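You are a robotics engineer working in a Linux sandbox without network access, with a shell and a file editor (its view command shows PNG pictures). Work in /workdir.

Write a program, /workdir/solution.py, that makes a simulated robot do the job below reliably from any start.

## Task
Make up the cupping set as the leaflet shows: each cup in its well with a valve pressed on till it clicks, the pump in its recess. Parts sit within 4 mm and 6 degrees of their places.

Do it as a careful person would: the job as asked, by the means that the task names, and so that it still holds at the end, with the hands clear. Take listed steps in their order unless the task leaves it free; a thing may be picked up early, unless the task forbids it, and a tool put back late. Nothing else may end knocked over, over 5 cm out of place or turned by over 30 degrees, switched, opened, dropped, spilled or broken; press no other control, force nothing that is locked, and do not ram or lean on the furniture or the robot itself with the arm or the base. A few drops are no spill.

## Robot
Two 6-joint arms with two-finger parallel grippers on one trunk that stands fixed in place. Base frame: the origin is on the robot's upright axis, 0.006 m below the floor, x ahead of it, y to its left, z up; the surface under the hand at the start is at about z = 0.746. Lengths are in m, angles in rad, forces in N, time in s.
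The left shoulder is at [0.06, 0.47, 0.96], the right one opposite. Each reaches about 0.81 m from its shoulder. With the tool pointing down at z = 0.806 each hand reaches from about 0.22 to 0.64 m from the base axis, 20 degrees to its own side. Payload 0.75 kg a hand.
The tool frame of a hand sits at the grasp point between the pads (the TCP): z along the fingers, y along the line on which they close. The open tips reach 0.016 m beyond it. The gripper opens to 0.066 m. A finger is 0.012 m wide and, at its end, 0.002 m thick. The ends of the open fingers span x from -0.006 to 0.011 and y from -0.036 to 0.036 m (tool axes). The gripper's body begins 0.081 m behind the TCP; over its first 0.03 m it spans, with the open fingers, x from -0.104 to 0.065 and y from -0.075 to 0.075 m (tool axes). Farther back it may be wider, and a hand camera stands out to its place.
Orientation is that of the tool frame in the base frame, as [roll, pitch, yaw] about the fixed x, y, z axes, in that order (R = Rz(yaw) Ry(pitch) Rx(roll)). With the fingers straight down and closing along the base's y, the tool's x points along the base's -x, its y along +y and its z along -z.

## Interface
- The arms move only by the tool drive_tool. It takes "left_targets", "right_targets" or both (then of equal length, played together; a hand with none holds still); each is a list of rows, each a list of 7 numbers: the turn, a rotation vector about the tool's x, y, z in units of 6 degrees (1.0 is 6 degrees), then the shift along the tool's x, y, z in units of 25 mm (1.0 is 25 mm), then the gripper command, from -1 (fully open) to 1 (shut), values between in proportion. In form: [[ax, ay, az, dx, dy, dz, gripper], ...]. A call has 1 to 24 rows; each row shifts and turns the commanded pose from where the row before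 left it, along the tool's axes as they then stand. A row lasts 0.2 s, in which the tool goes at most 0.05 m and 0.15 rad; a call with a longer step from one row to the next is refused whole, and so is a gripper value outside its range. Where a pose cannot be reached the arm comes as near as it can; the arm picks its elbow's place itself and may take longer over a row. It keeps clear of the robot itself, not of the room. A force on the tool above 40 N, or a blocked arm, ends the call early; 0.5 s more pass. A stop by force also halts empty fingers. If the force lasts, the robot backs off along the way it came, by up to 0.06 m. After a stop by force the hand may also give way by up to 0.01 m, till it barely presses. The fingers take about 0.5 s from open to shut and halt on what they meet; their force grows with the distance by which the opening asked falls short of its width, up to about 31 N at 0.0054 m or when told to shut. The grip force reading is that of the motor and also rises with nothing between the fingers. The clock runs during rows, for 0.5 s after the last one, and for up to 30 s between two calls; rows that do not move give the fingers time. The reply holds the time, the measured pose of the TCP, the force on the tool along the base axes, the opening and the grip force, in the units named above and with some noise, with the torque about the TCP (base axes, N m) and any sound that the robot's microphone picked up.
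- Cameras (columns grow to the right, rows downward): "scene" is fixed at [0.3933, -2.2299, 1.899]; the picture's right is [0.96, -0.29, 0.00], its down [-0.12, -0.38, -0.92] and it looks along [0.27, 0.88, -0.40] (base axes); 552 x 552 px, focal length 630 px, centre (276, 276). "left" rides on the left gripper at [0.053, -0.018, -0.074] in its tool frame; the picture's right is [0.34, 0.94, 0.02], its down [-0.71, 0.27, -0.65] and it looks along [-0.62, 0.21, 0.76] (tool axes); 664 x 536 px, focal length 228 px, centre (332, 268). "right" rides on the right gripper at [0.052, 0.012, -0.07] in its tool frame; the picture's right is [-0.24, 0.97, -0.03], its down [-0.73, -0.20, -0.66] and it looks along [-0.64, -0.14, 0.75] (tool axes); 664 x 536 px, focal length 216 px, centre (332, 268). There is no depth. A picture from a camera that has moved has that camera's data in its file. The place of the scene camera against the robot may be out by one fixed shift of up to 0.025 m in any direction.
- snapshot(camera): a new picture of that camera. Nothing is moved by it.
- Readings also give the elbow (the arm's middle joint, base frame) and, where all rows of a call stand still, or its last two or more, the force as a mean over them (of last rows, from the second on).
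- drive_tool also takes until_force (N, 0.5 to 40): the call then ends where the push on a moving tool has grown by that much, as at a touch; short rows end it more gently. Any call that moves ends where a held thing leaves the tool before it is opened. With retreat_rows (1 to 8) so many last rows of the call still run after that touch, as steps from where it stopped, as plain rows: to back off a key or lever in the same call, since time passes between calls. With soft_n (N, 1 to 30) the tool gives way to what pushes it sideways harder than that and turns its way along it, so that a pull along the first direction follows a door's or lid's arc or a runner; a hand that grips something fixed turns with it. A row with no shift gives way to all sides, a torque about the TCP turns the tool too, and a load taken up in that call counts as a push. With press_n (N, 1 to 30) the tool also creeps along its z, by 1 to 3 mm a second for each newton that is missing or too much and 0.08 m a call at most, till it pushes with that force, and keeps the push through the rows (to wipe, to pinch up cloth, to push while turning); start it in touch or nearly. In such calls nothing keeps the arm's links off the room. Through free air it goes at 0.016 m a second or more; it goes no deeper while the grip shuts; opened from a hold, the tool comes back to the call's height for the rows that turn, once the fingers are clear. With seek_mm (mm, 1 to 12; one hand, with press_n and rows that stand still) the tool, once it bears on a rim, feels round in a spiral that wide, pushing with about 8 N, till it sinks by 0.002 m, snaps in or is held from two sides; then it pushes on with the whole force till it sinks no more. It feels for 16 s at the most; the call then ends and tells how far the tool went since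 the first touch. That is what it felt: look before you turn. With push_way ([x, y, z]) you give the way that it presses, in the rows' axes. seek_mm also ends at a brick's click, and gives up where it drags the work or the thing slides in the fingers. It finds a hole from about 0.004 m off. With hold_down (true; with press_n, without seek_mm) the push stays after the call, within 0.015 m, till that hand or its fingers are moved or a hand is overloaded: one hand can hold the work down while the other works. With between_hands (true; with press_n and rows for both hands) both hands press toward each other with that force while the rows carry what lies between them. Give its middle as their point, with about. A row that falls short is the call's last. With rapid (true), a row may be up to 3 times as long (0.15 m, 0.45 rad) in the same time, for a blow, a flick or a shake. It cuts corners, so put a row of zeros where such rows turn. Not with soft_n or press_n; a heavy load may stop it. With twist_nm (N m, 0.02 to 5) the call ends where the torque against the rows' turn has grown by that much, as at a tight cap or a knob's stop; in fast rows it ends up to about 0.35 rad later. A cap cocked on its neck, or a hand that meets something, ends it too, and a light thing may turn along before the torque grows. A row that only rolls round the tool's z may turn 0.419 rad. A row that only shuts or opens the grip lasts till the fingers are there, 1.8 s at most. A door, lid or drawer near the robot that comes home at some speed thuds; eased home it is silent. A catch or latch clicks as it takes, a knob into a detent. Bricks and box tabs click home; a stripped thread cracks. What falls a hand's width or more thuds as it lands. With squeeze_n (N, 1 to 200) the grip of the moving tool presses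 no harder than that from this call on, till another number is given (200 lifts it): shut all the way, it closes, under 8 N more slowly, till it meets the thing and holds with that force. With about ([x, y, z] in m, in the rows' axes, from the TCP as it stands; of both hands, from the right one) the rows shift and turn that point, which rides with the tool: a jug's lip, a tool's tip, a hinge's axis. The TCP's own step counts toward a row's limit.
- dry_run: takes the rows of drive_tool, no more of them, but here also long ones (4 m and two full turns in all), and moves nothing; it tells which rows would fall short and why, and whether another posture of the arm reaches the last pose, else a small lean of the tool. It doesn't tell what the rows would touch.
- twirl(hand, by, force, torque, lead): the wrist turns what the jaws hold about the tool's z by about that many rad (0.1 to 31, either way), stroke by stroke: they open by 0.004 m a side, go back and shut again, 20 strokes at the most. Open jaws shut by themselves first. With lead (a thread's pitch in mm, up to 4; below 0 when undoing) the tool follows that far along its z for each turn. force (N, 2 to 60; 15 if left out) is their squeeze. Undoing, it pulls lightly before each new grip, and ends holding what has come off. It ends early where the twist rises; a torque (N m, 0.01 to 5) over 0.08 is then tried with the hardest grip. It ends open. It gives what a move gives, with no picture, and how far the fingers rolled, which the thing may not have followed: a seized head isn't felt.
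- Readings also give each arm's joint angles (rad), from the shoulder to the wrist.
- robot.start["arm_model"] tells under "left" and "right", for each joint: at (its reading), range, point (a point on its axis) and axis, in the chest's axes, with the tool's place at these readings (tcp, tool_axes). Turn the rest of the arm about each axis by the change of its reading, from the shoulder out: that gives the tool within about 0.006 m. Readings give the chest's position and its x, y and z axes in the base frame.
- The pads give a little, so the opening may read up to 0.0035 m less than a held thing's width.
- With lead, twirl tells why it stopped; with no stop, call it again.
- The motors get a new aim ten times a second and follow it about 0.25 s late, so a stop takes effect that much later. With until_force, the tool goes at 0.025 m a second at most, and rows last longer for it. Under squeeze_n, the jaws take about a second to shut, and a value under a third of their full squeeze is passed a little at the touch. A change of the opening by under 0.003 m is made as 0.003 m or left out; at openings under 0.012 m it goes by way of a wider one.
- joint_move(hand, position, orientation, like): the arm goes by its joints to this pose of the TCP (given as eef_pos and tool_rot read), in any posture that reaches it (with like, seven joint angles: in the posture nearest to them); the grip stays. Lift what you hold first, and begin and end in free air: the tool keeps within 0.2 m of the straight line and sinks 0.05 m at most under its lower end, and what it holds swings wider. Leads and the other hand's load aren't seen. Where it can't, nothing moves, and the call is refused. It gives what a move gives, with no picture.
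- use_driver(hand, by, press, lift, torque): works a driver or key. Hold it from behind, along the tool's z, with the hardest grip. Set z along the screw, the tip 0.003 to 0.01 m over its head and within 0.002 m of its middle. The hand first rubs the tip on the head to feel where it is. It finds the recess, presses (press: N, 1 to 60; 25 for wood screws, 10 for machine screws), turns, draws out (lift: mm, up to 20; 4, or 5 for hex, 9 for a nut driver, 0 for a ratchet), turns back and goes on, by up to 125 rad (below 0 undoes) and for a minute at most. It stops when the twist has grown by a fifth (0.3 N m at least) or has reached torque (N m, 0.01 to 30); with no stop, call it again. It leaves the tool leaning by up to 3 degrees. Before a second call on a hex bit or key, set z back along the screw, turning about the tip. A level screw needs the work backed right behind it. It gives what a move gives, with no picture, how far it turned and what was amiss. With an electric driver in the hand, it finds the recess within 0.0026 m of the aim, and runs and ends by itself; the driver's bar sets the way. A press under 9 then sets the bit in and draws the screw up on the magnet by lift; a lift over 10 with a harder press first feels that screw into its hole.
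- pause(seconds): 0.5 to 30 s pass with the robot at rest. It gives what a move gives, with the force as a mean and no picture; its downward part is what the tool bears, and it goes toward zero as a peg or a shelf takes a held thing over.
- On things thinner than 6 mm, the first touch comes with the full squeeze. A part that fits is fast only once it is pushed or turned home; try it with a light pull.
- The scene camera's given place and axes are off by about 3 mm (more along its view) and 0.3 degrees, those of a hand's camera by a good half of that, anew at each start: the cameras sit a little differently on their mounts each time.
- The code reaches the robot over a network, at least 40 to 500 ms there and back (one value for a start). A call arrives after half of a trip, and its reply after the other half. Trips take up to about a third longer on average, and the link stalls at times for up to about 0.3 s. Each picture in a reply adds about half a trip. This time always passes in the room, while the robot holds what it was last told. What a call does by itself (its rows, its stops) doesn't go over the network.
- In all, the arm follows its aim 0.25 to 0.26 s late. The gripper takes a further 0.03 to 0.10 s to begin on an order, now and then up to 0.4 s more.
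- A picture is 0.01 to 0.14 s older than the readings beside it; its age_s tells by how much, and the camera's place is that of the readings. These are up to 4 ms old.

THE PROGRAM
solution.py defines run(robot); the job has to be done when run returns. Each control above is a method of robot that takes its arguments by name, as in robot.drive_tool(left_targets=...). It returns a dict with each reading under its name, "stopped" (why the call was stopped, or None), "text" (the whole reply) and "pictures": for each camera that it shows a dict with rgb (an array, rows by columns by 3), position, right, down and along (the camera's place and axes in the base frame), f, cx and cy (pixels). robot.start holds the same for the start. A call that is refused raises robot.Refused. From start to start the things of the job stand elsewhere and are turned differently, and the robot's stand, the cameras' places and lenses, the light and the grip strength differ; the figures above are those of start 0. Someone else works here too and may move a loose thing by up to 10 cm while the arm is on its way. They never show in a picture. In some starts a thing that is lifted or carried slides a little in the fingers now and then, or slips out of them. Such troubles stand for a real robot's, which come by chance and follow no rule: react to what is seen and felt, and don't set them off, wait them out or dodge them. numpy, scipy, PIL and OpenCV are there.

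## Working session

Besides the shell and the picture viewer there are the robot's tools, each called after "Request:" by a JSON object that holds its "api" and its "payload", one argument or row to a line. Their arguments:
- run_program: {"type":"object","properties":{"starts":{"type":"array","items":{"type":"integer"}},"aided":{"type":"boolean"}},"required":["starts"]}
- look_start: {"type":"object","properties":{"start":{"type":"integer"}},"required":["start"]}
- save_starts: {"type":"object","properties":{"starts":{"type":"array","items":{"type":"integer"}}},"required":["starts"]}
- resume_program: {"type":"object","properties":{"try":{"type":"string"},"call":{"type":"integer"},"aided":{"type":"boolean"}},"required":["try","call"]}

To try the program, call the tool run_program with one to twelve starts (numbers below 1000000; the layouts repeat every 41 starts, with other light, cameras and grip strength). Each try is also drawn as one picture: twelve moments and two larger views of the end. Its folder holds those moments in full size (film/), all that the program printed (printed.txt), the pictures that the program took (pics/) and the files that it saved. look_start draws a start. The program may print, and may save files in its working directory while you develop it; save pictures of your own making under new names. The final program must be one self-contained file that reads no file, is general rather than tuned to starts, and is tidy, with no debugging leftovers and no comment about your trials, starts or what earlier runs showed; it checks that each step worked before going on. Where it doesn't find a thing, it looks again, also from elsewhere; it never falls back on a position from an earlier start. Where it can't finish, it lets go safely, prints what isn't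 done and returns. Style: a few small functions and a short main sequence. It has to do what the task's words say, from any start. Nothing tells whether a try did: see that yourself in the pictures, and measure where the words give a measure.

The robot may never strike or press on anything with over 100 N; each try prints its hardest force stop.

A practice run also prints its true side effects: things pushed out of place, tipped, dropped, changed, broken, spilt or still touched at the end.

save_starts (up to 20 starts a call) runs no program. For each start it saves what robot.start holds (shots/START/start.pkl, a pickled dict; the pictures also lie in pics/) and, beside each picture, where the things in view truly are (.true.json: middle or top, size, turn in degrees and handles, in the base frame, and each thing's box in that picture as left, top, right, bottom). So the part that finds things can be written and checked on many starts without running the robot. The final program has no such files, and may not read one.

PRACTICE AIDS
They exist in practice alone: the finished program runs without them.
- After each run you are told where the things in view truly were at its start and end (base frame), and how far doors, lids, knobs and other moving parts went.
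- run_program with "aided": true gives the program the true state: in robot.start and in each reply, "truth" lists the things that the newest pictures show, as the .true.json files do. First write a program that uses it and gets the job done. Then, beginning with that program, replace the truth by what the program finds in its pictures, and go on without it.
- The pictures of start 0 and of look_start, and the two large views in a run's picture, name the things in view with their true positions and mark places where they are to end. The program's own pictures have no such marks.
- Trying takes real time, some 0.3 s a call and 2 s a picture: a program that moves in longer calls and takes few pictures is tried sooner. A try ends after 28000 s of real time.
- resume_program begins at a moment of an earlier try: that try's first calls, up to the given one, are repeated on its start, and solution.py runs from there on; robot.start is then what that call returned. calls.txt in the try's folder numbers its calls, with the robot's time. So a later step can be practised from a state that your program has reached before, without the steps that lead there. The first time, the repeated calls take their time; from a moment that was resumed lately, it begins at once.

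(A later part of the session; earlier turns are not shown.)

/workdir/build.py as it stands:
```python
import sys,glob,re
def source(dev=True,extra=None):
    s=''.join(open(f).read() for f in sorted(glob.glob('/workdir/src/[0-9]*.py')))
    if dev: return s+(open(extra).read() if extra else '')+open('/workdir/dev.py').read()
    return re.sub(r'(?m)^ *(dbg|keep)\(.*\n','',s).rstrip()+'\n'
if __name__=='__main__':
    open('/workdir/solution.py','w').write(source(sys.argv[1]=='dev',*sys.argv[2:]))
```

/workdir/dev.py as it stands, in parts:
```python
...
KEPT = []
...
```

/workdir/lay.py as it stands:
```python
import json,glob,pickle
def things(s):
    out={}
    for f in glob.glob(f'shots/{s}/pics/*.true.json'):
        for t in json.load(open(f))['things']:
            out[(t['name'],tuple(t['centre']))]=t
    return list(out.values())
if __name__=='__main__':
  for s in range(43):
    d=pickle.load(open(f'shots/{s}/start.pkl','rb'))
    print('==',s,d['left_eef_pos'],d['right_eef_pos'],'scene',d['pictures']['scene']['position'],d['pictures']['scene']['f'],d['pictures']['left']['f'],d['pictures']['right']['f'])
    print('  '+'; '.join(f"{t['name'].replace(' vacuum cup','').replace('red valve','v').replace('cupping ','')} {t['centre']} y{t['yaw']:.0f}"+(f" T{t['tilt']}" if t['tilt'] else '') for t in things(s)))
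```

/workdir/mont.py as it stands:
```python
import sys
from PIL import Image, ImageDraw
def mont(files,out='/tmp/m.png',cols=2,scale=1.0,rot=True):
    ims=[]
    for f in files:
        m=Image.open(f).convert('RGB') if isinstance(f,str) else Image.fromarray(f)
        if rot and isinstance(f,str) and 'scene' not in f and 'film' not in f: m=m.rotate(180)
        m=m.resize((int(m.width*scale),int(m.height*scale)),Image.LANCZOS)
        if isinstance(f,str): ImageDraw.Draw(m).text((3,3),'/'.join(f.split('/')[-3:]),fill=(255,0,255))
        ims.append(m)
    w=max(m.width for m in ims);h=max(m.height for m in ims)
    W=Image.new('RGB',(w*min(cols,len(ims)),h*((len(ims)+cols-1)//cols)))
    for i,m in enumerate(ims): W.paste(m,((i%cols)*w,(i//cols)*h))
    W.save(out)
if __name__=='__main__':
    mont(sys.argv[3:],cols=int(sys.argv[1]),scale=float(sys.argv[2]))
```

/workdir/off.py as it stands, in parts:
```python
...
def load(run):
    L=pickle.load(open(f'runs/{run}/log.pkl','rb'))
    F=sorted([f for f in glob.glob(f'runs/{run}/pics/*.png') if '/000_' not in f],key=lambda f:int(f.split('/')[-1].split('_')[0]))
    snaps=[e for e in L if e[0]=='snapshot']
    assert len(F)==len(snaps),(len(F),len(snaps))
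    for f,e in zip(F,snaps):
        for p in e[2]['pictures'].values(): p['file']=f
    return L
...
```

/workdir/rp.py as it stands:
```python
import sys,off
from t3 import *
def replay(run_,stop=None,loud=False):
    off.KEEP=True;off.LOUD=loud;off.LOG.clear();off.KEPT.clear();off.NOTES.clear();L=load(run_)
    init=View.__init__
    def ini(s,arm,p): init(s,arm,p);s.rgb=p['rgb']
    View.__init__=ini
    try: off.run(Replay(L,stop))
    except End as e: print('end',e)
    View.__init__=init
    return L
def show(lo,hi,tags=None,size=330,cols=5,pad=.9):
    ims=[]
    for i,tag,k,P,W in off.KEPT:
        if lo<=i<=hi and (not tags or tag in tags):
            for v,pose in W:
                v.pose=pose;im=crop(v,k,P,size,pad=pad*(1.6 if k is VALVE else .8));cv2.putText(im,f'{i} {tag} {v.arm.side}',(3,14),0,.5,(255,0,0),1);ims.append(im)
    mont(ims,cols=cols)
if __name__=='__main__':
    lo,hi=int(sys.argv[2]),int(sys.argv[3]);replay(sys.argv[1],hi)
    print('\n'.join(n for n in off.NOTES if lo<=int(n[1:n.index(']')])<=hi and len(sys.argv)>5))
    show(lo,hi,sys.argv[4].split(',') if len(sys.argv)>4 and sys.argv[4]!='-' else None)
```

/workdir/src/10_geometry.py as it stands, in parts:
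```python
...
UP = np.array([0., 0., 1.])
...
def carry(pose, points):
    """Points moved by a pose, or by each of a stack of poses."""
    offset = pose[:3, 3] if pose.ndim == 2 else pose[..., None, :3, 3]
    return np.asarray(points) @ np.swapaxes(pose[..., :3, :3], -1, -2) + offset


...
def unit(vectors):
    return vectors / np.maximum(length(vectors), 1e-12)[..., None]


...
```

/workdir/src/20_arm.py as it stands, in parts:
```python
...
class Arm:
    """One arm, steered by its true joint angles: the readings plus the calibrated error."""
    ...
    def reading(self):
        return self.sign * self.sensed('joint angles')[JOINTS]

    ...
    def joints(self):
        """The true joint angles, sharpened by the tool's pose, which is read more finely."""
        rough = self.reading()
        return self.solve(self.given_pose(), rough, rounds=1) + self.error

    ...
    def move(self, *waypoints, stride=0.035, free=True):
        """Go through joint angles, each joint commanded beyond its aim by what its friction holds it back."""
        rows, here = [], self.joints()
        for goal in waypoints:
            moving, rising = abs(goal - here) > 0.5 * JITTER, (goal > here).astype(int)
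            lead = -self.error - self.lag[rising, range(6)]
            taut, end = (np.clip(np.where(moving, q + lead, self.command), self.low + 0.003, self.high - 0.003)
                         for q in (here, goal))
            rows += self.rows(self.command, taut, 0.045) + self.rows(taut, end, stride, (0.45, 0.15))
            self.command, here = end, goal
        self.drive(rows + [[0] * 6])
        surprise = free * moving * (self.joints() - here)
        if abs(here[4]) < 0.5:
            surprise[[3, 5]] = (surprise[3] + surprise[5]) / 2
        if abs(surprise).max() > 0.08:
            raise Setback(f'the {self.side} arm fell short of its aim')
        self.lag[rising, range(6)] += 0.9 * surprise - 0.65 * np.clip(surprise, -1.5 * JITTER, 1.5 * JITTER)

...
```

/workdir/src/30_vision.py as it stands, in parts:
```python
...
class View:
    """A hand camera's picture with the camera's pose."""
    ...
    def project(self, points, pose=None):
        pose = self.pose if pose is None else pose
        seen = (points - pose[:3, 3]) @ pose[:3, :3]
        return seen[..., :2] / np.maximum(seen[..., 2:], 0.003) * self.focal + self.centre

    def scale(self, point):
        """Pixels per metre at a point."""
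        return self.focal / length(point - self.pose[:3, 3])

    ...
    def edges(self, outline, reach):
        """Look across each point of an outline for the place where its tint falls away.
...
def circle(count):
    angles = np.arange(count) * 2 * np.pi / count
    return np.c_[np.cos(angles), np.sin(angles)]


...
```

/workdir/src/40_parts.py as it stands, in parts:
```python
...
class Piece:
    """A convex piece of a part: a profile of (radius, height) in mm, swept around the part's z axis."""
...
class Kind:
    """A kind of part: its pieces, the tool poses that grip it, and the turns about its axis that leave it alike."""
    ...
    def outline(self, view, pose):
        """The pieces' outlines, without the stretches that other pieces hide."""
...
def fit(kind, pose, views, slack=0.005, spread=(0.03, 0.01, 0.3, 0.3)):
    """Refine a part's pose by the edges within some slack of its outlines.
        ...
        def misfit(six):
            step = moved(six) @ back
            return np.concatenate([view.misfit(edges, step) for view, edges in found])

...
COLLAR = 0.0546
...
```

Request:
{"api": "run_program", "payload": {
  "starts": [29,13,0],
  "aided": true
}}

```text
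start 29: the program ran to its end; ended at 1263 s after 661 calls; force stops 0; side effects: none; picture: runs/013_start29/film.png
truly, at the start (base frame, m): cupping holder middle [0.528, 0.178, 0.749], turned -77.0 degrees; broad vacuum cup middle [0.513, 0.446, 0.779], turned -26.0 degrees; large vacuum cup middle [0.415, 0.466, 0.779], turned -81.0 degrees; medium vacuum cup middle [0.473, 0.531, 0.779], turned -71.0 degrees; small vacuum cup middle [0.428, 0.383, 0.779], turned -81.0 degrees; slim vacuum cup middle [0.375, 0.557, 0.779], turned -45.0 degrees; hand pump middle [0.629, -0.215, 0.762], turned 159.0 degrees; red valve middle [0.609, -0.062, 0.756], turned -27.0 degrees; red valve middle [0.534, -0.006, 0.749], turned 98.0 degrees; red valve middle [0.517, -0.19, 0.756], turned -169.0 degrees; red valve middle [0.593, -0.232, 0.756], turned -60.0 degrees; red valve middle [0.581, -0.09, 0.756], turned -21.0 degrees; vacuum cup board middle [0.46, 0.471, 0.743], turned -81.0 degrees; valve board middle [0.573, -0.141, 0.743], turned -74.0 degrees
truly, at the end (base frame, m): cupping holder middle [0.528, 0.178, 0.749], turned -77.0 degrees; broad vacuum cup middle [0.542, 0.299, 0.778], turned -44.0 degrees; large vacuum cup middle [0.558, 0.232, 0.778], turned -111.0 degrees; medium vacuum cup middle [0.571, 0.169, 0.778], turned -111.0 degrees; small vacuum cup middle [0.583, 0.114, 0.778], turned 36.0 degrees; slim vacuum cup middle [0.594, 0.063, 0.778], turned 64.0 degrees; hand pump middle [0.491, 0.15, 0.768], turned -77.0 degrees; red valve middle [0.558, 0.232, 0.812], turned 170.0 degrees; red valve middle [0.571, 0.169, 0.812], turned 155.0 degrees; red valve middle [0.594, 0.063, 0.812], turned 169.0 degrees; vacuum cup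 board middle [0.46, 0.471, 0.743], turned -81.0 degrees
Trying again: the left arm fell short of its aim.
Trying again: the pump is not in place.
The set is made up.
cpu 66 calls 662

start 13: the program ran to its end; ended at 1520 s after 781 calls; force stops 0; side effects: none; picture: runs/013_start13/film.png
truly, at the start (base frame, m): cupping holder middle [0.52, 0.037, 0.758], turned -80.0 degrees; broad vacuum cup middle [0.476, 0.296, 0.788], turned 9.0 degrees; large vacuum cup middle [0.397, 0.331, 0.788], turned -80.0 degrees; medium vacuum cup middle [0.456, 0.424, 0.788], turned -1.0 degrees; small vacuum cup middle [0.412, 0.248, 0.788], turned -80.0 degrees; slim vacuum cup middle [0.474, 0.355, 0.788], turned -72.0 degrees; hand pump middle [0.593, -0.283, 0.771], turned -77.0 degrees; red valve middle [0.549, -0.434, 0.755], turned -165.0 degrees; red valve middle [0.596, -0.123, 0.755], turned 106.0 degrees; red valve middle [0.516, -0.292, 0.764], turned -28.0 degrees; red valve middle [0.543, -0.356, 0.764], turned 30.0 degrees; red valve middle [0.629, -0.418, 0.755], turned -14.0 degrees; vacuum cup board middle [0.442, 0.337, 0.751], turned -80.0 degrees; valve board middle [0.566, -0.274, 0.751], turned -81.0 degrees
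truly, at the end (base frame, m): cupping holder middle [0.52, 0.037, 0.758], turned -80.0 degrees; broad vacuum cup middle [0.541, 0.156, 0.787], turned -3.0 degrees; large vacuum cup middle [0.551, 0.089, 0.787], turned -87.0 degrees; medium vacuum cup middle [0.565, 0.025, 0.787], turned 114.0 degrees; small vacuum cup middle [0.572, -0.03, 0.787], turned 109.0 degrees; slim vacuum cup middle [0.58, -0.083, 0.787], turned -135.0 degrees; hand pump middle [0.477, 0.03, 0.77], turned -81.0 degrees; red valve middle [0.58, -0.083, 0.821], turned -154.0 degrees; red valve middle [0.596, -0.123, 0.755], turned 106.0 degrees; red valve middle [0.565, 0.025, 0.821], turned -145.0 degrees; red valve middle [0.572, -0.03, 0.821], turned -139.0 degrees; vacuum cup board middle [0.442, 0.337, 0.751], turned -80.0 degrees; valve board middle [0.566, -0.274, 0.751], turned -81.0 degrees
Not in place: the valve on the broad cup, the valve on the large cup
cpu 93 calls 782

start 0: the program ran to its end; ended at 177 s after 64 calls; force stops 0; side effects: vac slim is still touched; picture: runs/013_start0/film.png
truly, at the start (base frame, m): cupping holder middle [0.522, 0.124, 0.757], turned -81.0 degrees; broad vacuum cup middle [0.513, 0.43, 0.787], turned -23.0 degrees; large vacuum cup middle [0.41, 0.428, 0.787], turned -81.0 degrees; medium vacuum cup middle [0.458, 0.524, 0.787], turned 158.0 degrees; small vacuum cup middle [0.487, 0.337, 0.787], turned -116.0 degrees; slim vacuum cup middle [0.323, 0.453, 0.761], turned -100.0 degrees; hand pump middle [0.596, -0.209, 0.77], turned -74.0 degrees; red valve middle [0.487, -0.103, 0.766], turned 99.0 degrees; red valve middle [0.493, -0.33, 0.754], turned -179.0 degrees; red valve middle [0.46, -0.246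, 0.754], turned 152.0 degrees; red valve middle [0.535, -0.276, 0.763], turned 171.0 degrees; red valve middle [0.554, -0.362, 0.754], turned 134.0 degrees; vacuum cup board middle [0.455, 0.433, 0.75], turned -81.0 degrees; valve board middle [0.549, -0.19, 0.75], turned -81.0 degrees
truly, at the end (base frame, m): cupping holder middle [0.522, 0.124, 0.757], turned -81.0 degrees; broad vacuum cup middle [0.513, 0.43, 0.787], turned -23.0 degrees; large vacuum cup middle [0.41, 0.428, 0.787], turned -81.0 degrees; medium vacuum cup middle [0.458, 0.524, 0.787], turned 158.0 degrees; small vacuum cup middle [0.487, 0.337, 0.787], turned -116.0 degrees; slim vacuum cup middle [0.327, 0.308, 0.761], turned -119.0 degrees; hand pump middle [0.596, -0.209, 0.77], turned -74.0 degrees; red valve middle [0.487, -0.103, 0.766], turned 99.0 degrees; red valve middle [0.493, -0.33, 0.754], turned -179.0 degrees; red valve middle [0.46, -0.246, 0.754], turned 152.0 degrees; red valve middle [0.535, -0.276, 0.763], turned 171.0 degrees; red valve middle [0.554, -0.362, 0.754], turned 134.0 degrees; vacuum cup board middle [0.455, 0.433, 0.75], turned -81.0 degrees
Trying again: the left arm fell short of its aim.
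Traceback (most recent call last):
  File "solution.py", line 1322, in fill
    advance(bench, seat)
    ~~~~~~~^^^^^^^^^^^^^
  File "solution.py", line 1300, in advance
    pick(bench, plan, views)
    ~~~~^^^^^^^^^^^^^^^^^^^^
  File "solution.py", line 1122, in pick
    arm.lift(0.05)
    ~~~~~~~~^^^^^^
  File "solution.py", line 241, in lift
    self.move(self.solve(shift(z=height) @ self.pose()), stride=0.015)
    ~~~~~~~~~^^^^^^^^^^^^^^^^^^^^^^^^^^^^^^^^^^^^^^^^^^^^^^^^^^^^^^^^^
  File "solution.py", line 228, in move
    raise Setback(f'the {self.side} arm fell short of its aim')
<run_path>.Setback: the left arm fell short of its aim

During handling of the above exception, another exception occurred:

Traceback (most recent call last):
  File "solution.py", line 1382, in run
    _run(Recorder(robot))
    ~~~~^^^^^^^^^^^^^^^^^
  File "solution.py", line 1340, in run
    fill(bench, seats)
    ~~~~^^^^^^^^^^^^^^
  File "solution.py", line 1327, in fill
    recover(bench)
    ~~~~~~~^^^^^^^
  File "solution.py", line 1262, in recover
    set_down(bench, arm, shift(z=-0.004) @ best)
    ~~~~~~~~^^^^^^^^^^^^^^^^^^^^^^^^^^^^^^^^^^^^
  File "solution.py", line 1154, in set_down
    bench.travel(arm, arm.posture(shift(z=0.03) @ tool))
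    ~~~~~~~~~~~~^^^^^^^^^^^^^^^^^^^^^^^^^^^^^^^^^^^^^^^^
  File "solution.py", line 854, in travel
    arm.move(*best[1], goal)
    ~~~~~~~~^^^^^^^^^^^^^^^^
  File "solution.py", line 228, in move
    raise Setback(f'the {self.side} arm fell short of its aim')
<run_path>.Setback: the left arm fell short of its aim
cpu 12 calls 65
```

```bash
cd /workdir && cat > n.sh <<'E'
# n.sh run lo hi [exclude]
awk -F'[][]' -v a=$2 -v b=$3 '$2>=a && $2<=b' runs/$1/notes.txt | grep -Ev "${4:-register}" | cut -c1-150
E
cat > s.sh <<'E'
for r in "$@"; do echo "== $r"; grep -E "PLAN|CAUGHT|SETBACK|pressed" runs/$r/notes.txt | sed -E 's/tilts (\[[^]]*\]).*/\1/; s/PLAN the //; s/valve on the/V/; s/ cup//; s/pressed ([0-9]+) \[.* ([0-9.]+) ?\]/p\1 \2N/; s/ final//; s/ 0\.0[0-9]+ \[/ [/' | tr '\n' ';' | cut -c1-2500; echo; done
E
cat > c.py <<'E'
import sys,pickle,numpy as np
L=pickle.load(open(f'runs/{sys.argv[1]}/log.pkl','rb'))
for i in range(int(sys.argv[2]),int(sys.argv[3])+1):
    n,kw,r=L[i]
    if n=='snapshot' or isinstance(r,str): print(i,n,r if isinstance(r,str) else kw);continue
    h=kw.get('hand') or ('left' if 'left_targets' in kw else 'right')
    extra=[l for l in r['text'].split('\n') if not l.startswith(('time_s','left_','right_','chest','right joints','left joints'))]
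    print(i,h[0],n[:5],len(kw.get(h+'_targets',[])),r[h+'_eef_pos'],r[h+'_joint angles'],r[h+'_force'],r[h+'_opening'],extra)
E
bash s.sh 013_start29 013_start13; bash n.sh 013_start0 50 70; python3 c.py 013_start0 58 64
```

```text
== 013_start29
[52] slim 0.4 left [28, 28];[70] CAUGHT;[88] small 0.34 left [21, 21];[120] medium 0.01 left [14, 14];[137] CAUGHT;[154] large 0.04 left [7, 7];[184] broad 0.01 left [14, 14];[212] V slim 1.17 right relay [14, 13];[230] V slim 1.59 left [-24, 70];[258] p3 12.5N snap;[270] V small 2.49 right relay [35, 36];[292] V small 1.08 left relay [2, 1];[308] V small 1.34 left [-22, 63];[337] p4 11.6N snap;[350] V medium 1.31 right relay [28, 28];[371] V medium 0.09 left [7, 7];[397] p6 16.7N snap;[411] V large 3.28 right relay [34, 21];[430] V large 0.83 left [-16, 70];[449] CAUGHT;[459] CAUGHT;[465] CAUGHT;[481] p7 15.N snap;[493] pump 1.08 right relay [26, 27];[513] V broad 1.5 right relay [-2, -1];[534] V broad 1.7 left [-33, 56];[554] CAUGHT;[563] CAUGHT;[572] CAUGHT;[588] p3 10.5N snap;[597] SETBACK the left arm fell short of its aim;[604] pump 0.3 left [1, 1];[625] SETBACK the pump is not in place;[633] pump 0.64 left [6, 1];

== 013_start13
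[47] small 0.71 left [42, 42];[64] CAUGHT;[70] CAUGHT;[76] CAUGHT;[95] medium 0.36 left [28, 28];[125] slim 0.4 left relay [14, 14];[147] slim 0.0 right [21, 21];[175] large 0.03 left [14, 14];[204] broad 0.01 left [14, 14];[233] V small 0.81 right [-16, 70];[263] p4 11.3N snap;[276] V medium 1.18 right [-20, 70];[302] p6 18.4N snap;[315] V slim 1.51 right [-17, 70];[333] CAUGHT;[346] p4 12.1N snap;[359] V large 1.65 right relay [-2, 1];[381] V large 0.94 left relay [-1, 1];[400] V large 2.24 left relay [2, 0];[416] V large 2.44 left relay [-13, -15];[433] V large 1.41 left relay [1, 1];[451] V large 1.15 left relay [0, 1];[468] V large 1.31 left relay [1, 1];[486] V large 1.35 left relay [0, 1];[502] V large 1.17 left relay [1, 1];[520] V large 2.41 left relay [-12, -15];[538] V large 0.98 left relay [0, 1];[558] V large 2.24 left relay [3, 0];[574] V large 2.34 left relay [0, 0];[591] V large 2.26 left relay [4, 0];[608] V large 2.39 left relay [-12, -15];[626] V large 2.3 left relay [4, 0];[643] V large 2.36 left relay [2, 0];[662] V large 2.26 left relay [1, 0];[678] V large 2.28 left relay [-12, -15];[696] V large 2.25 left relay [-12, -15];[713] V large 2.25 left relay [3, 0];[731] pump 1.61 right relay [-1, -1];[750] pump 1.07 left [15, 15];[768] CAUGHT;

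[52] refine slim cup [0.89, 0.88] [0.2 0.3 0.3] [-1.0, 0.03, -0.02] | true [0, -1, 0] T91
[52] PLAN the slim cup 0.93 left relay 0.032 tilts [49, -42] [323.6 451.6 767.4] [342.6 174.1 777.1]
[55] refine slim cup [0.88, 0.85] [-0. -0. -0.] [-1.0, 0.03, -0.02] | true [0, -1, 0] T91
[59] at pick [ 3.3 -1.7 7.8] [-1. -0.1 1.1]
[60] shut 0.03 0.032 11.6
[61] SETBACK the left arm fell short of its aim
58 l drive 7 [0.3254, 0.4354, 0.7749] [0.129, 0.494, 0.0, 2.909, -0.002, -1.115, 0.087] [-0.6, 1.2, 3.3] 0.04 ["left hand out of reach, approached as far as the arm can: row 4 (row 4: the arm would meet the robot's body; short by 0.005 m and 0.0 rad)"]
59 l drive 5 [0.3249, 0.4337, 0.775] [0.131, 0.496, 0.0, 2.909, -0.007, -1.119, 0.089] [-1.0, -0.1, 1.1] 0.04 ["left hand out of reach, approached as far as the arm can: row 2 (row 2: the arm would meet the robot's body; short by 0.005 m and 0.0 rad)"]
60 l drive 3 [0.325, 0.4339, 0.775] [0.124, 0.496, 0.0, 2.909, -0.017, -1.121, 0.089] [-0.8, -0.9, 2.3] 0.03 []
61 l drive 8 [0.331, 0.4322, 0.8409] [0.127, -0.047, 0.0, 2.925, -0.03, -0.586, 0.08] [2.9, -0.5, -4.7] 0.0297 []
62 l joint 0 [0.331, 0.4323, 0.8409] [0.127, -0.047, 0.0, 2.925, -0.031, -0.586, 0.082] [0.6, -0.8, 0.3] 0.0297 []
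63 r joint 0 [0.344, -0.4667, 1.0654] [-0.005, -0.326, 0.0, 1.895, 0.023, 1.456, -0.065] [0.5, -0.3, 0.6] 0.0661 []
64 l drive 17 [0.3221, 0.2909, 0.7748] [0.6, 0.422, 0.0, 2.744, 0.002, -0.857, 0.047] [-0.3, 0.4, 3.1] 0.0297 []
```

```bash
cd /workdir && bash n.sh 013_start29 440 481; bash n.sh 013_start29 545 626; bash n.sh 013_start13 57 90;  python3 c.py 013_start29 595 597
```

```text
[440] held [(0.86)] 1 [-0.2 0.1 0.5] [-1.8 -0.4 -0. ] 0.0159 | true [-1, 0, 0] T5
[446] cup [(0.65), (0.77)] [ 0.2 1.7 -0.2] | true [-1, 1, 2] T0
[446] held [(0.9), (0.87)] 1 [-0.8 0.4 -0.2] [ 0.2 -0.4 -0. ] 0.0159 | true [0, 1, 1] T7
[447] above [-0.2 -0.1 9.8] [-0.44, 0.62, 2.06, 0.01, -0.73, -0.04]
[449] lowered False [ 2.4 -1.7 5.6] [-0.4 1.3 5.4]
[449] CAUGHT
[452] cup [(0.59), (0.77)] [0.6 0.6 0.5] | true [0, 1, 3] T0
[452] held [(0.91), (0.82)] 1 [-0.3 0.1 0.2] [-0.3 0. -0. ] 0.0159 | true [0, 0, 1] T5
[456] cup [(0.57), (0.76)] [0.7 0.1 0.3] | true [0, 1, 3] T0
[456] held [(0.89), (0.86)] 1 [-0.1 -0.3 0.1] [ 0.5 -0.5 -0. ] 0.0159 | true [0, 1, 2] T7
[458] above [ 0.1 -0.4 12.1] [-0.44, 0.62, 2.06, 0.01, -0.74, -0.05]
[459] lowered False [ 1. -2.8 7.3] [-2.1 0.7 2.1]
[459] CAUGHT
[462] cup [(0.59), (0.7)] [0.8 0.2 0.7] | true [0, 1, 3] T0
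[462] held [(0.89), (0.83)] 1 [ 0.4 0.4 -0. ] [-0.5 1.2 -0. ] 0.0159 | true [0, 0, 1] T6
[463] above [ 0.8 -0.1 12.2] [-0.45, 0.61, 2.05, 0.01, -0.72, -0.03]
[465] lowered False [ 2.1 -0.6 5.2] [-3.2 1.1 5. ]
[465] CAUGHT
[468] cup [(0.6), (0.76)] [1.1 0.3 0.5] | true [0, 1, 3] T0
[468] held [(0.89), (0.99)] 1 [-0. -0.4 -0.2] [-0.2 -0.3 -0. ] 0.0159 | true [0, 0, 1] T6
[470] above [-0.2 -0.8 12. ] [-0.44, 0.61, 2.05, 0.01, -0.72, -0.03]
[472] lowered True [1.4 1. 3. ] [-0.6 0.6 2. ]
[474] cup [(0.4), (0.68)] [-0.1 0.3 0.7] | true [-2, 0, 2] T1
[474] held [(0.81), (0.72)] 1 [ 0.3 -0.1 0.2] [-0.2 -0.2 -0. ] 0.0159 | true [-1, 0, 1] T6
[474] offset [3.6 3. ]
[481] pressed 7 [ 4.3 -1.6 15. ] snap
[545] held [(0.94)] 1 [ 4.5 -1.4 -0.6] [-1.2 -0.8 -0. ] 0.0156 | true [2, 0, 1] T7
[551] cup [(0.74), (0.86)] [-0.8 -0.4 -0.1] | true [0, 0, 2] T0
[551] held [(0.85), (0.95)] 1 [-3.2 0.6 0.3] [ 1.9 0.6 -0. ] 0.0156 | true [0, 0, 2] T7
[553] above [ 0.5 0.4 11.1] [-0.34, 0.46, 2.17, 0.01, -0.48, -0.03]
[554] lowered False [ 4.8 -2.2 8.3] [-2.3 0.8 3.2]
[554] CAUGHT
[557] cup [(0.69), (0.85)] [-0.4 -0.9 -0. ] | true [-1, 0, 3] T0
[557] held [(0.85), (0.96)] 1 [-0.1 -0.1 -0.1] [-0.4 -0. -0. ] 0.0156 | true [0, 0, 2] T5
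[560] cup [(0.7), (0.82)] [-0.5 -0.7 -0. ] | true [-1, 0, 3] T0
[560] held [(0.89), (0.98)] 1 [0. 0.3 0.1] [ 1.9 -0.7 -0. ] 0.0156 | true [0, 1, 2] T6
[562] above [ 0.9 0.5 12.3] [-0.34, 0.47, 2.18, 0.02, -0.53, -0.03]
[563] lowered False [ 5.4 -0.2 8.4] [-2.4 1.2 4.4]
[563] CAUGHT
[566] cup [(0.72), (0.84)] [-0.3 -0.7 0.1] | true [0, 1, 3] T0
[566] held [(0.87), (1.0)] 1 [-0.7 -0.1 0.1] [-0.4 0.3 -0. ] 0.0156 | true [0, 0, 2] T3
[570] cup [(0.73), (0.8)] [ 0.2 -0.5 -0. ] | true [0, 1, 3] T0
[570] held [(0.85), (1.0)] 1 [-0.6 0.6 0.3] [ 1.7 -1.2 -0. ] 0.0156 | true [0, 1, 2] T5
[571] above [-0.2 0.9 11.6] [-0.34, 0.48, 2.18, 0.01, -0.56, -0.03]
[572] lowered False [ 4.4 -2. 9. ] [-2.2 1.2 3.9]
[572] CAUGHT
[575] cup [(0.7), (0.8)] [-0.3 -0.8 -0. ] | true [-1, 1, 3] T0
[575] held [(0.88), (1.0)] 1 [ 0.7 -0.5 -0.6] [-1.9 -0.6 -0.1] 0.0156 | true [0, 0, 2] T2
[579] cup [(0.76), (0.84)] [-0.8 -1.6 0.1] | true [-1, 0, 3] T0
[579] held [(0.86), (0.99)] 1 [ 0.6 -0.1 0.7] [-1.4 1.7 -0. ] 0.0156 | true [0, 1, 2] T5
[581] above [-0.5 0.9 10.8] [-0.34, 0.46, 2.16, 0.01, -0.46, -0.03]
[583] lowered True [ 1. -0.3 1.8] [ 2.3 -1.4 3.3]
[585] cup [(0.51), (0.68)] [0.2 0. 0.9] | true [-1, 1, 3] T0
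[585] held [(0.9), (0.98)] 1 [-0.5 0.1 -0.7] [-0.2 0.5 -0. ] 0.0156 | true [0, 1, 2] T6
[585] offset [1. 0.5]
[588] pressed 3 [ 0.9 -1.3 10.5] snap
[594] refine valve [0.99, 0.98] [-0.4 -0.3 -0.4] [0.02, 0.0, 1.0] | true [0, 0, 2] T0
[594] CONFIRM the valve on the broad cup [0.3 0.4]
[597] SETBACK the left arm fell short of its aim
[604] refine pump [0.64, 0.62] [-1.9 4.1 2. ] [0.01, -1.0, -0.01] | true [0, 20, 2] T0
[604] PLAN the pump 0.3 left final 0.03 tilts [1, 1] [378.8 89.7 765.2] [487.9 158.1 779.2]
[606] refine pump [0.65, 0.65] [-0.2 -0. -0. ] [0.01, -1.0, -0.01] | true [-1, 20, 2] T0
[608] at pick [ 0.2 -0.3 0.1] [ 0.4 -1.3 1.2]
[609] shut 0.0291 0.03 22.2
[612] held [(0.72)] 1 [-0.3 -1.6 1.7] [ 0.1 0. -0.8] 0.0291 | true [-4, 17, 2] T0
[617] held [(0.66), (0.54)] 6 [-0.3 0.3 0.5] [ 0.3 0.1 -0. ] 0.0291 | true [-5, 18, 2] T1
[618] above [ 0.7 0.6 10.1] [-0.62, 0.8, 1.25, -0.02, 1.07, 0.75]
[620] lowered True [ 1.9 -0.9 2.8] [-2.1 3. 3.5]
[625] refine pump [0.57, 0.47] [-0.1 -0.8 4.6] [0.23, -0.97, -0.02] | true [-5, 18, -1] T6
[625] CONFIRM the pump [1.7 4.6]
[625] SETBACK the pump is not in place
[61] held [(0.76), (0.84)] 1 [-0.9 1. -1.3] [-0.1 -0.1 -0. ] 0.0366 | true [-1, -1, 3] T1
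[63] above [-1.3 1. 10.6] [-0.78, 1.09, 0.8, -0.0, 0.5, 0.01]
[64] lowered False [ 1.4 -1.4 11.6] [-8.5 8.7 3.1]
[64] CAUGHT
[67] held [(0.79), (0.71)] 1 [0.2 0.6 1.7] [ 2. -1.9 -0.1] 0.0366 | true [-1, -2, 3] T1
[69] above [ 1.6 -1.6 15. ] [-0.78, 1.07, 0.86, 0.0, 0.4, 0.01]
[70] lowered False [ 1.9 -0.9 11.4] [-2.7 3.1 10.1]
[70] CAUGHT
[73] held [(0.84), (0.89)] 1 [ 0.9 -0.7 -0.1] [-1.5 0.6 -0. ] 0.0366 | true [-1, -2, 3] T3
[75] above [ 1.7 2.3 13.6] [-0.77, 1.08, 0.83, -0.0, 0.46, -0.0]
[76] lowered False [ 3.5 -0.5 13.2] [-3.3 4. 2.8]
[76] CAUGHT
[79] held [(0.83), (0.92)] 1 [-0.1 -0.1 -0.1] [-0.3 0.1 -0. ] 0.0366 | true [-1, -1, 3] T1
[81] above [-1.6 0.4 10.5] [-0.78, 1.08, 0.83, 0.0, 0.47, -0.01]
[83] lowered True [-0.1 0.9 1.4] [-0.3 -1.7 0.4]
[88] refine small cup [0.71, 0.62] [-0.4 -0.4 -0.7] [0.02, 0.03, 1.0] | true [-2, -3, 3] T0
[88] CONFIRM the small cup [1.3 0.7]
595 r drive 24 [0.3679, -0.4533, 1.055] [0.023, -0.248, 0.0, 1.859, 0.051, 1.408, -0.012] [2.8, 0.5, 1.1] 0.0658 []
596 r drive 4 [0.3425, -0.4664, 1.0551] [-0.021, -0.305, 0.0, 1.909, 0.051, 1.457, -0.01] [3.3, -0.5, 0.8] 0.0658 []
597 l drive 22 [0.5126, 0.2558, 0.8641] [0.442, 0.332, 0.0, 2.044, -0.201, -0.005, -0.264] [-0.9, 0.8, -1.7] 0.0655 ["left hand out of reach, approached as far as the arm can: row 7 (row 7: the arm can't take that pose from this posture; short by 0.006 m and 0.052 rad)"]
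```

```bash
cd /workdir && cat > t13.py <<'E'
import sys,off,io
from rp import *
with contextlib.redirect_stdout(io.StringIO()): replay(sys.argv[1])
offs=[int(n[1:n.index(']')]) for n in off.NOTES if ' offset ' in n]
K={(i,t):(k,P,W) for i,t,k,P,W in off.KEPT}
for i in offs:
    _,C,W=K[i,'cup'];_,V,_=K[i,'held'];a=W[0][0].arm;r=unit((C-a.base)[:3,3]*[1,1,0]);B=np.array([r,np.cross(UP,r),UP])
    print(i,a.side,'valve-cup rad/tan/z',B@(V[:3,3]-carry(C,COLLAR*UP))*1000,'vtilt',np.degrees(B@V[:3,2])[:2],'ctilt',np.degrees(B@C[:3,2])[:2],[n.split('|')[1] for n in off.NOTES if n.startswith(f'[{i}]') and '|' in n])
pickle.dump([(i,t,k.name,P,[(v.rgb,p,v.focal,v.centre,v.open.astype(bool),v.lowest,v.arm.side) for v,p in W]) for i,t,k,P,W in off.KEPT if t in('cup','held') and len(W)==2],open(f'/tmp/kept_{sys.argv[1]}.pkl','wb'))
if len(sys.argv)>2:
    off.KEPT[:]=[k for k in off.KEPT if k[0] in map(int,sys.argv[2:])];show(0,9999,['held','cup'],cols=4,size=400)
E
python3 t13.py 013_start29 551 560 585 & python3 t13.py 013_start13; wait
```

```text
255 left valve-cup rad/tan/z [ 0.8  0.7 -0.5] vtilt [0.4 0.8] ctilt [-0.1  0.6] [' true [0, 0, 4] T0', ' true [0, 1, 1] T4']
333 left valve-cup rad/tan/z [ 0.2 -1.8  0.3] vtilt [-2.2  1.1] ctilt [-0.1 -0.1] [' true [1, 2, 2] T1', ' true [0, 1, 2] T3']
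391 left valve-cup rad/tan/z [ 0.  -1.2  0.4] vtilt [0.9 0.1] ctilt [ 0.5 -0.2] [' true [1, 1, 2] T1', ' true [0, 0, 2] T2']
474 left valve-cup rad/tan/z [2.8 2.2 3. ] vtilt [-0.5 -0. ] ctilt [ 0.  -0.1] [' true [-2, 0, 2] T1', ' true [-1, 0, 1] T6']
585 left valve-cup rad/tan/z [ 0.8 -0.7  0.5] vtilt [-0.8  0.4] ctilt [0.3 0.2] [' true [-1, 1, 3] T0', ' true [0, 1, 2] T6']
259 right valve-cup rad/tan/z [-0.   1.1  0.4] vtilt [2.7 0. ] ctilt [0.1 0.4] [' true [-1, -3, 4] T0', ' true [-1, -1, 3] T2']
296 right valve-cup rad/tan/z [ 1.5 -0.5  3.4] vtilt [ 0.3 -0.6] ctilt [ 0.2 -0.3] [' true [-2, -2, 4] T0', ' true [-1, -2, 2] T3']
342 right valve-cup rad/tan/z [ 0.9 -0.1  0.2] vtilt [ 0.9 -0.4] ctilt [ 0.1 -0.2] [' true [-2, -2, 4] T0', ' true [-1, -2, 3] T2']
```

View /tmp/m.png

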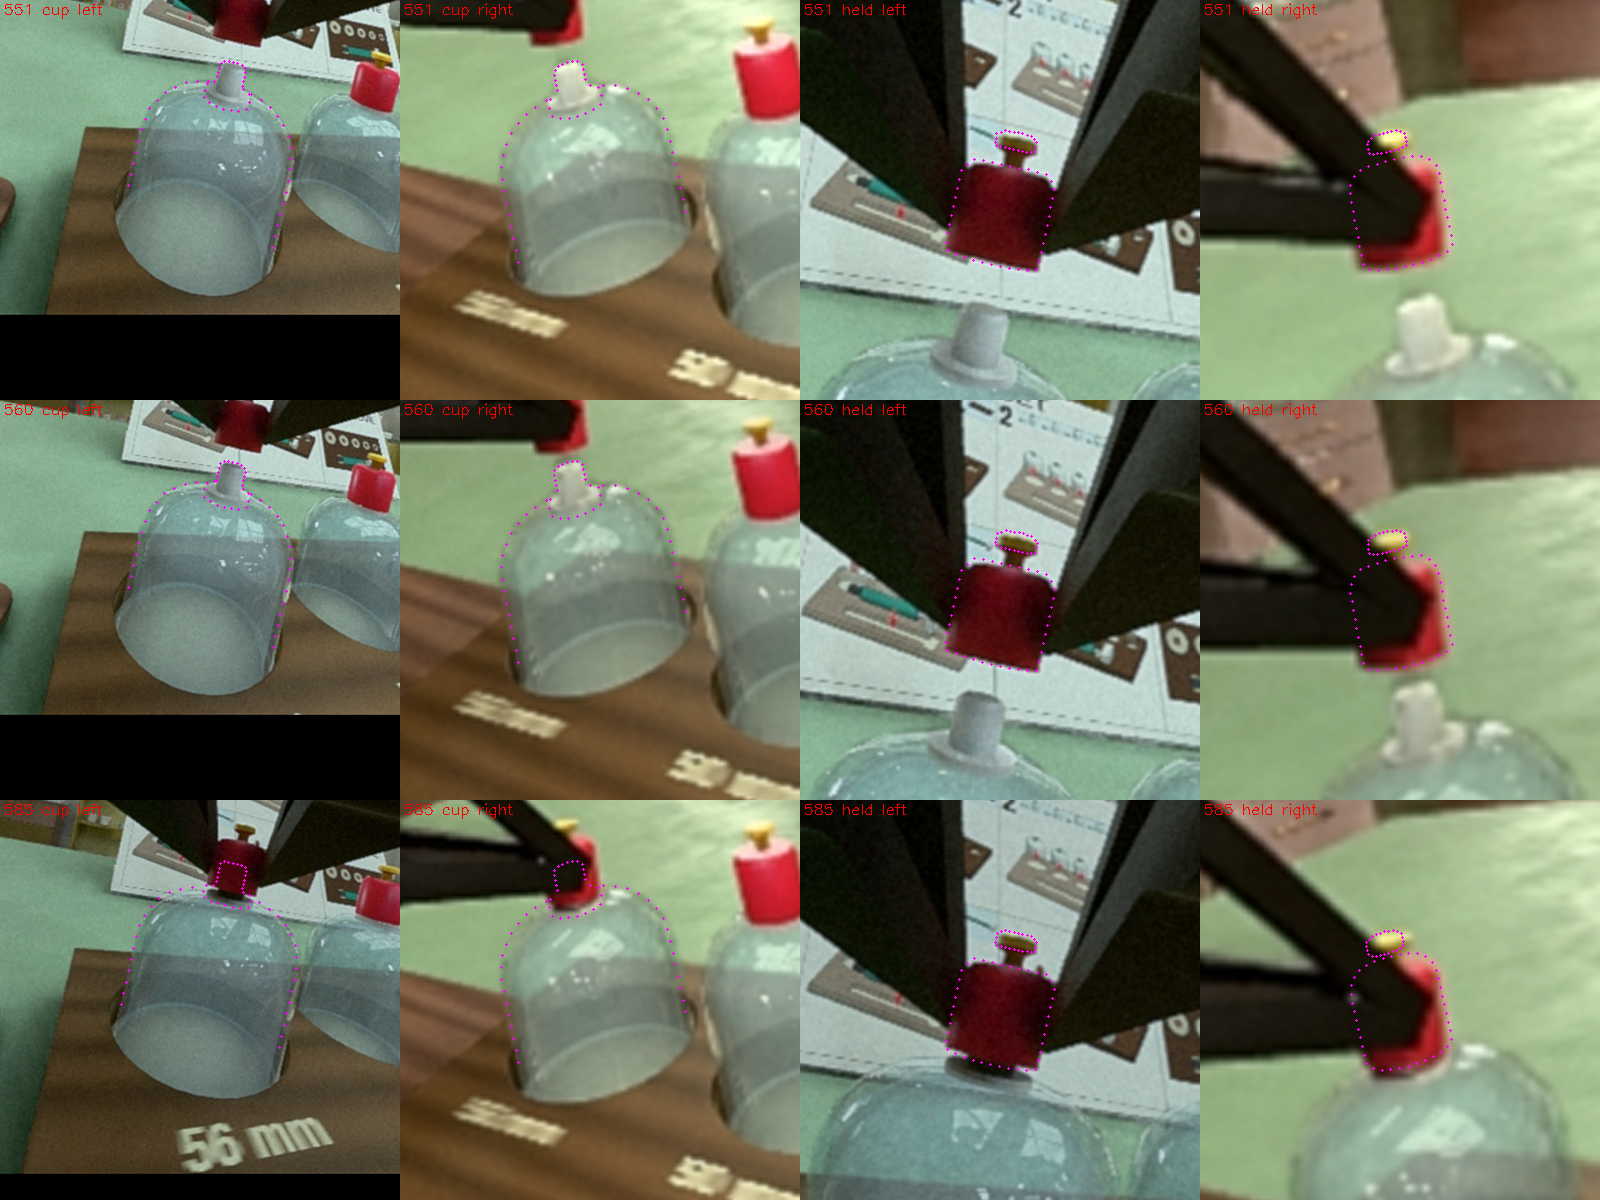

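```bash
cd /workdir && bash n.sh 013_start29 486 506; cat > t14.py <<'E'
import off
from rp import *
mv=Arm.move
def m(s,*w,**k):
    try: mv(s,*w,**k)
    finally:
        if len(off.LOG)>53: print(len(off.LOG)-1,'goal',w[-1].round(2).tolist(),'surprise',(s.joints()-w[-1])*1000,'lag',(s.reading()-s.command)*1000)
Arm.move=m
import io
buf=io.StringIO()
with contextlib.redirect_stdout(buf): replay('013_start0')
print('\n'.join(l for l in buf.getvalue().split('\n') if 'surprise' in l and 'print' not in l))
E
python3 t14.py; cat > t15.py <<'E'
from off import *
import re
F=[]
for r in ('013_start29','013_start13'):
    N=open(f'runs/{r}/notes.txt').read().split('\n')
    for i,t,k,P,W in pickle.load(open(f'/tmp/kept_{r}.pkl','rb')):
        if k!='valve': continue
        V=[]
        for rgb,p,f,c,o,lo,side in W:
            v=View.__new__(View);v.image=cv2.GaussianBlur(np.asarray(rgb,np.float32),(0,0),.7);v.pose,v.focal,v.centre,v.open,v.lowest=p,f,c,o.astype(np.float32),lo;V.append(v)
        T=[int(n.split(' T')[-1]) for n in N if n.startswith(f'[{i}] held')][0];F.append((P,V,T))
def kind(x): return Kind('valve',[Piece('red',[(x[0]-x[8],.0),(x[0],.6),(x[9],x[1]),(x[2],x[3])],40),Piece('yellow',[(x[4],x[5]),(x[4],x[6]),(x[7],22.7+x[6]-22)],24)],8.5,[9],5,31)
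def cost(x,show=False):
    k=kind(x);c=[];D=[]
    for P,V,T in F:
        Q=fit(k,P,V,.002,(.006,.006,.3,1e-4));D.append((np.degrees(np.arccos(Q[2,2])),T))
        for v in V: e=v.misfit(v.edges(k.outline(v,Q),3));c.append(np.log1p((e/.3)**2).mean())
    D=np.array(D)
    if show: print(np.round(x,2).tolist(),np.mean(c[::2]).round(3),np.mean(c[1::2]).round(3),'tilt err rms',np.sqrt(np.mean((D[:,0]-D[:,1])**2)).round(2),(D[:,0]-D[:,1]).round().astype(int))
    return np.mean(c)
if __name__=='__main__':
  x=np.array([8.4,14.5,6.8,16.7,3.6,20,22,2.5,.3,8.4]);cost(x,True)
  for sweep in range(4):
    for j in range(10):
        d=np.eye(10)[j]*.25;a,b,c=cost(x-d),cost(x),cost(x+d)
        x=x+d*np.clip((a-c)/(2*max(a-2*b+c,1e-4)),-1.5,1.5)
    cost(x,True)
E
python3 t15.py
```

```text
[487] refine valve [0.98, 0.98] [-0.3 0.1 -0.8] [0.07, -0.02, 1.0] | true [0, 0, 2] T0
[487] CONFIRM the valve on the large cup [0.5 0.6]
[493] refine pump [0.61, 0.58] [ 1.3 0.1 -1. ] [-0.93, 0.36, 0.02] | true [22, -6, 3] T0
[493] PLAN the pump 1.08 right relay 0.03 tilts [26, 27] [ 643.7 -218.2 775.8] [380. 88.5 766.7]
[495] refine pump [0.62, 0.66] [-0.4 -0.1 1.1] [-0.93, 0.36, 0.01] | true [22, -6, 2] T0
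[498] at pick [-0.1 -0.9 -1.9] [-3.8 -2. 0.9]
[499] shut 0.0291 0.03 22.6
[503] held [(0.62)] 6 [ 1.5 -4.5 -0.5] [-1. 0. 1.4] 0.0291 | true [0, 15, 0] T1
[505] set down [-0.4 -0.8 -1.7] [ 0. 0.6 -2.9]
54 goal [-0.12, 0.15, 2.96, -0.09, -0.82, 0.0] surprise [  0.2 -13.1  -3.9  -0.4   8.5   1.5] lag [ 4.7 -8.9 -5.9  3.8 12.1 -1.4]
56 goal [-0.12, 0.34, 2.94, -0.08, -0.99, -0.01] surprise [-2.8 -0.1 -5.8 -5.3  7.5 -4.7] lag [-2.1 -8.2  8.8 -2.8 13.5  3.4]
57 goal [-0.12, 0.34, 2.94, -0.08, -0.99, -0.01] surprise [ 9.9  0.4 -5.6 16.4  8.5 -4.5] lag [ 7.7 -6.2 -6.9 12.9 16.3 -6.3]
58 goal [-0.12, 0.56, 2.91, -0.07, -1.18, -0.03] surprise [  7.8 -66.3   0.8   7.2  65.2  -2.9] lag [ 12.9 -74.5  12.   12.9  77.7   5.5]
59 goal [-0.12, 0.56, 2.91, -0.07, -1.18, -0.03] surprise [  7.4 -66.    1.8  16.4  63.5  -3.1] lag [  16.7 -130.8   12.    19.7  128.5    3.5]
61 goal [-0.1, 0.08, 2.95, -0.05, -0.74, -0.01] surprise [  -2.6 -128.7  -25.4   26.9  160.7  -15.5] lag [  20.7 -107.2  -28.7   37.2  153.   -16.7]
64 goal [-0.57, 0.29, 2.75, -0.05, -0.74, 0.01] surprise [ -15.3  129.9   -2.8  -17.9 -123.9    2.7] lag [ 0.3  3.7  8.2 -3.4 -0.1  0.4]
[8.4, 14.5, 6.8, 16.7, 3.6, 20.0, 22.0, 2.5, 0.3, 8.4] 1.768 0.942 tilt err rms 2.87 [-3 -2 -1 -5 -1 -1  1 -1 -7 -2 -6 -4 -4 -6 -2 -2 -3  1 -1  3 -1 -4 -1  0  1 -1 -1 -2  0 -1]
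[8.24, 14.3, 6.65, 17.08, 3.57, 19.91, 22.38, 2.61, 0.37, 8.21] 1.639 0.979 tilt err rms 2.48 [-4 -2 -1  1 -2 -1  0  0 -4 -1 -5 -2 -2 -4 -2 -2 -3 -2 -2 -1 -3 -5 -2  1  0 -1 -2 -3  2 -2]
[7.86, 14.3, 6.63, 17.08, 3.19, 20.03, 22.24, 2.62, 0.29, 8.0] 1.734 0.91 tilt err rms 2.48 [-2 -3 -1 -1  0  1  0  1 -5 -1 -5 -3 -3 -5 -2 -2 -4 -2 -2 -1 -2 -5 -1  1  0 -1 -2 -2  1 -1]
[7.98, 14.35, 6.43, 17.01, 3.26, 19.91, 22.31, 2.99, -0.08, 8.16] 1.648 0.943 tilt err rms 2.49 [-2  0  0  2 -1 -1  1 -1 -5 -2 -5 -3 -3 -5 -2 -3 -2 -2 -2 -1 -3 -6 -1  0  1  0 -1 -2  1 -1]
[7.95, 14.35, 6.48, 17.18, 3.28, 20.08, 22.24, 3.37, 0.04, 8.3] 1.614 0.953 tilt err rms 2.37 [-3 -2 -1 -3 -1 -1  2 -1 -5 -1 -5 -2 -2 -4 -2 -2 -3 -1 -1 -1 -2 -6 -2  0  1  0 -2 -2  1 -1]
```

```bash
cd /workdir && cat > t16.py <<'E'
from t15 import *
import off
mis=View.misfit
x=np.array([8.4,14.4,6.6,17.0,3.5,20,22.2,2.8,.3,8.4])
for p in (0,1,2,3):
    View.misfit=lambda s,e,m=np.eye(4),pose=None: mis(s,e,m,pose)*(min(1,1200/s.scale(e[0][0]))**p if len(e[0]) else 1)
    cost(x,True)
View.misfit=mis
from t3 import crop
ims=[]
for j in (10,13,21):
    P,V,T=F[j];k=kind(x);Q=fit(k,P,V,.002,(.006,.006,.3,1e-4))
    for v in V:
        c=v.project(carry(Q,[.011*UP]))[0];z=400/(.04*v.scale(Q[:3,3]));M=np.array([[z,0,200-z*c[0]],[0,z,200-z*c[1]]])
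        im=cv2.warpAffine((255*(v.image/255)**.6).astype(np.uint8),M,(400,400));o=cv2.warpAffine(v.open,M,(400,400));im[...,2]=np.where(o<.99,160,im[...,2])
        e=v.edges(k.outline(v,Q),3)
        for a,b in zip(v.project(e[0]),e[1]): a,b=[tuple(int(t) for t in M@np.r_[u,1]) for u in (a,b)];cv2.line(im,a,b,(255,255,255));cv2.circle(im,a,1,(0,255,0),-1)
        ims.append(im)
mont(ims,cols=4)
E
python3 t16.py
```

```text
[8.4, 14.4, 6.6, 17.0, 3.5, 20.0, 22.2, 2.8, 0.3, 8.4] 1.644 0.994 tilt err rms 2.38 [-3 -2 -1 -1 -1  0  1 -1 -6 -2 -5 -3 -3 -5 -2 -2 -2 -2 -1 -2 -2 -5 -1  0  1  0 -1 -2  1 -1]
[8.4, 14.4, 6.6, 17.0, 3.5, 20.0, 22.2, 2.8, 0.3, 8.4] 1.182 0.747 tilt err rms 2.7 [-2 -1  0 -1 -3 -1  1 -1 -6 -2 -7 -4 -4 -5 -2 -3 -1 -1 -1 -2 -4 -6  0  0  1  0 -1 -1  0  0]
[8.4, 14.4, 6.6, 17.0, 3.5, 20.0, 22.2, 2.8, 0.3, 8.4] 0.665 0.592 tilt err rms 2.54 [-1 -1  0 -2 -1  0  2 -1 -6 -3 -4 -5 -5 -6 -2 -2 -1 -2  0 -1 -3 -3  1  0  1 -1 -2 -1  0  0]
[8.4, 14.4, 6.6, 17.0, 3.5, 20.0, 22.2, 2.8, 0.3, 8.4] 0.273 0.522 tilt err rms 2.21 [-1 -2  0 -1  0 -1  2 -1 -6 -3 -3 -4 -4 -5 -1  0  0 -1  1  0 -1 -3  1  1  2  0 -1 -1  0  0]
```

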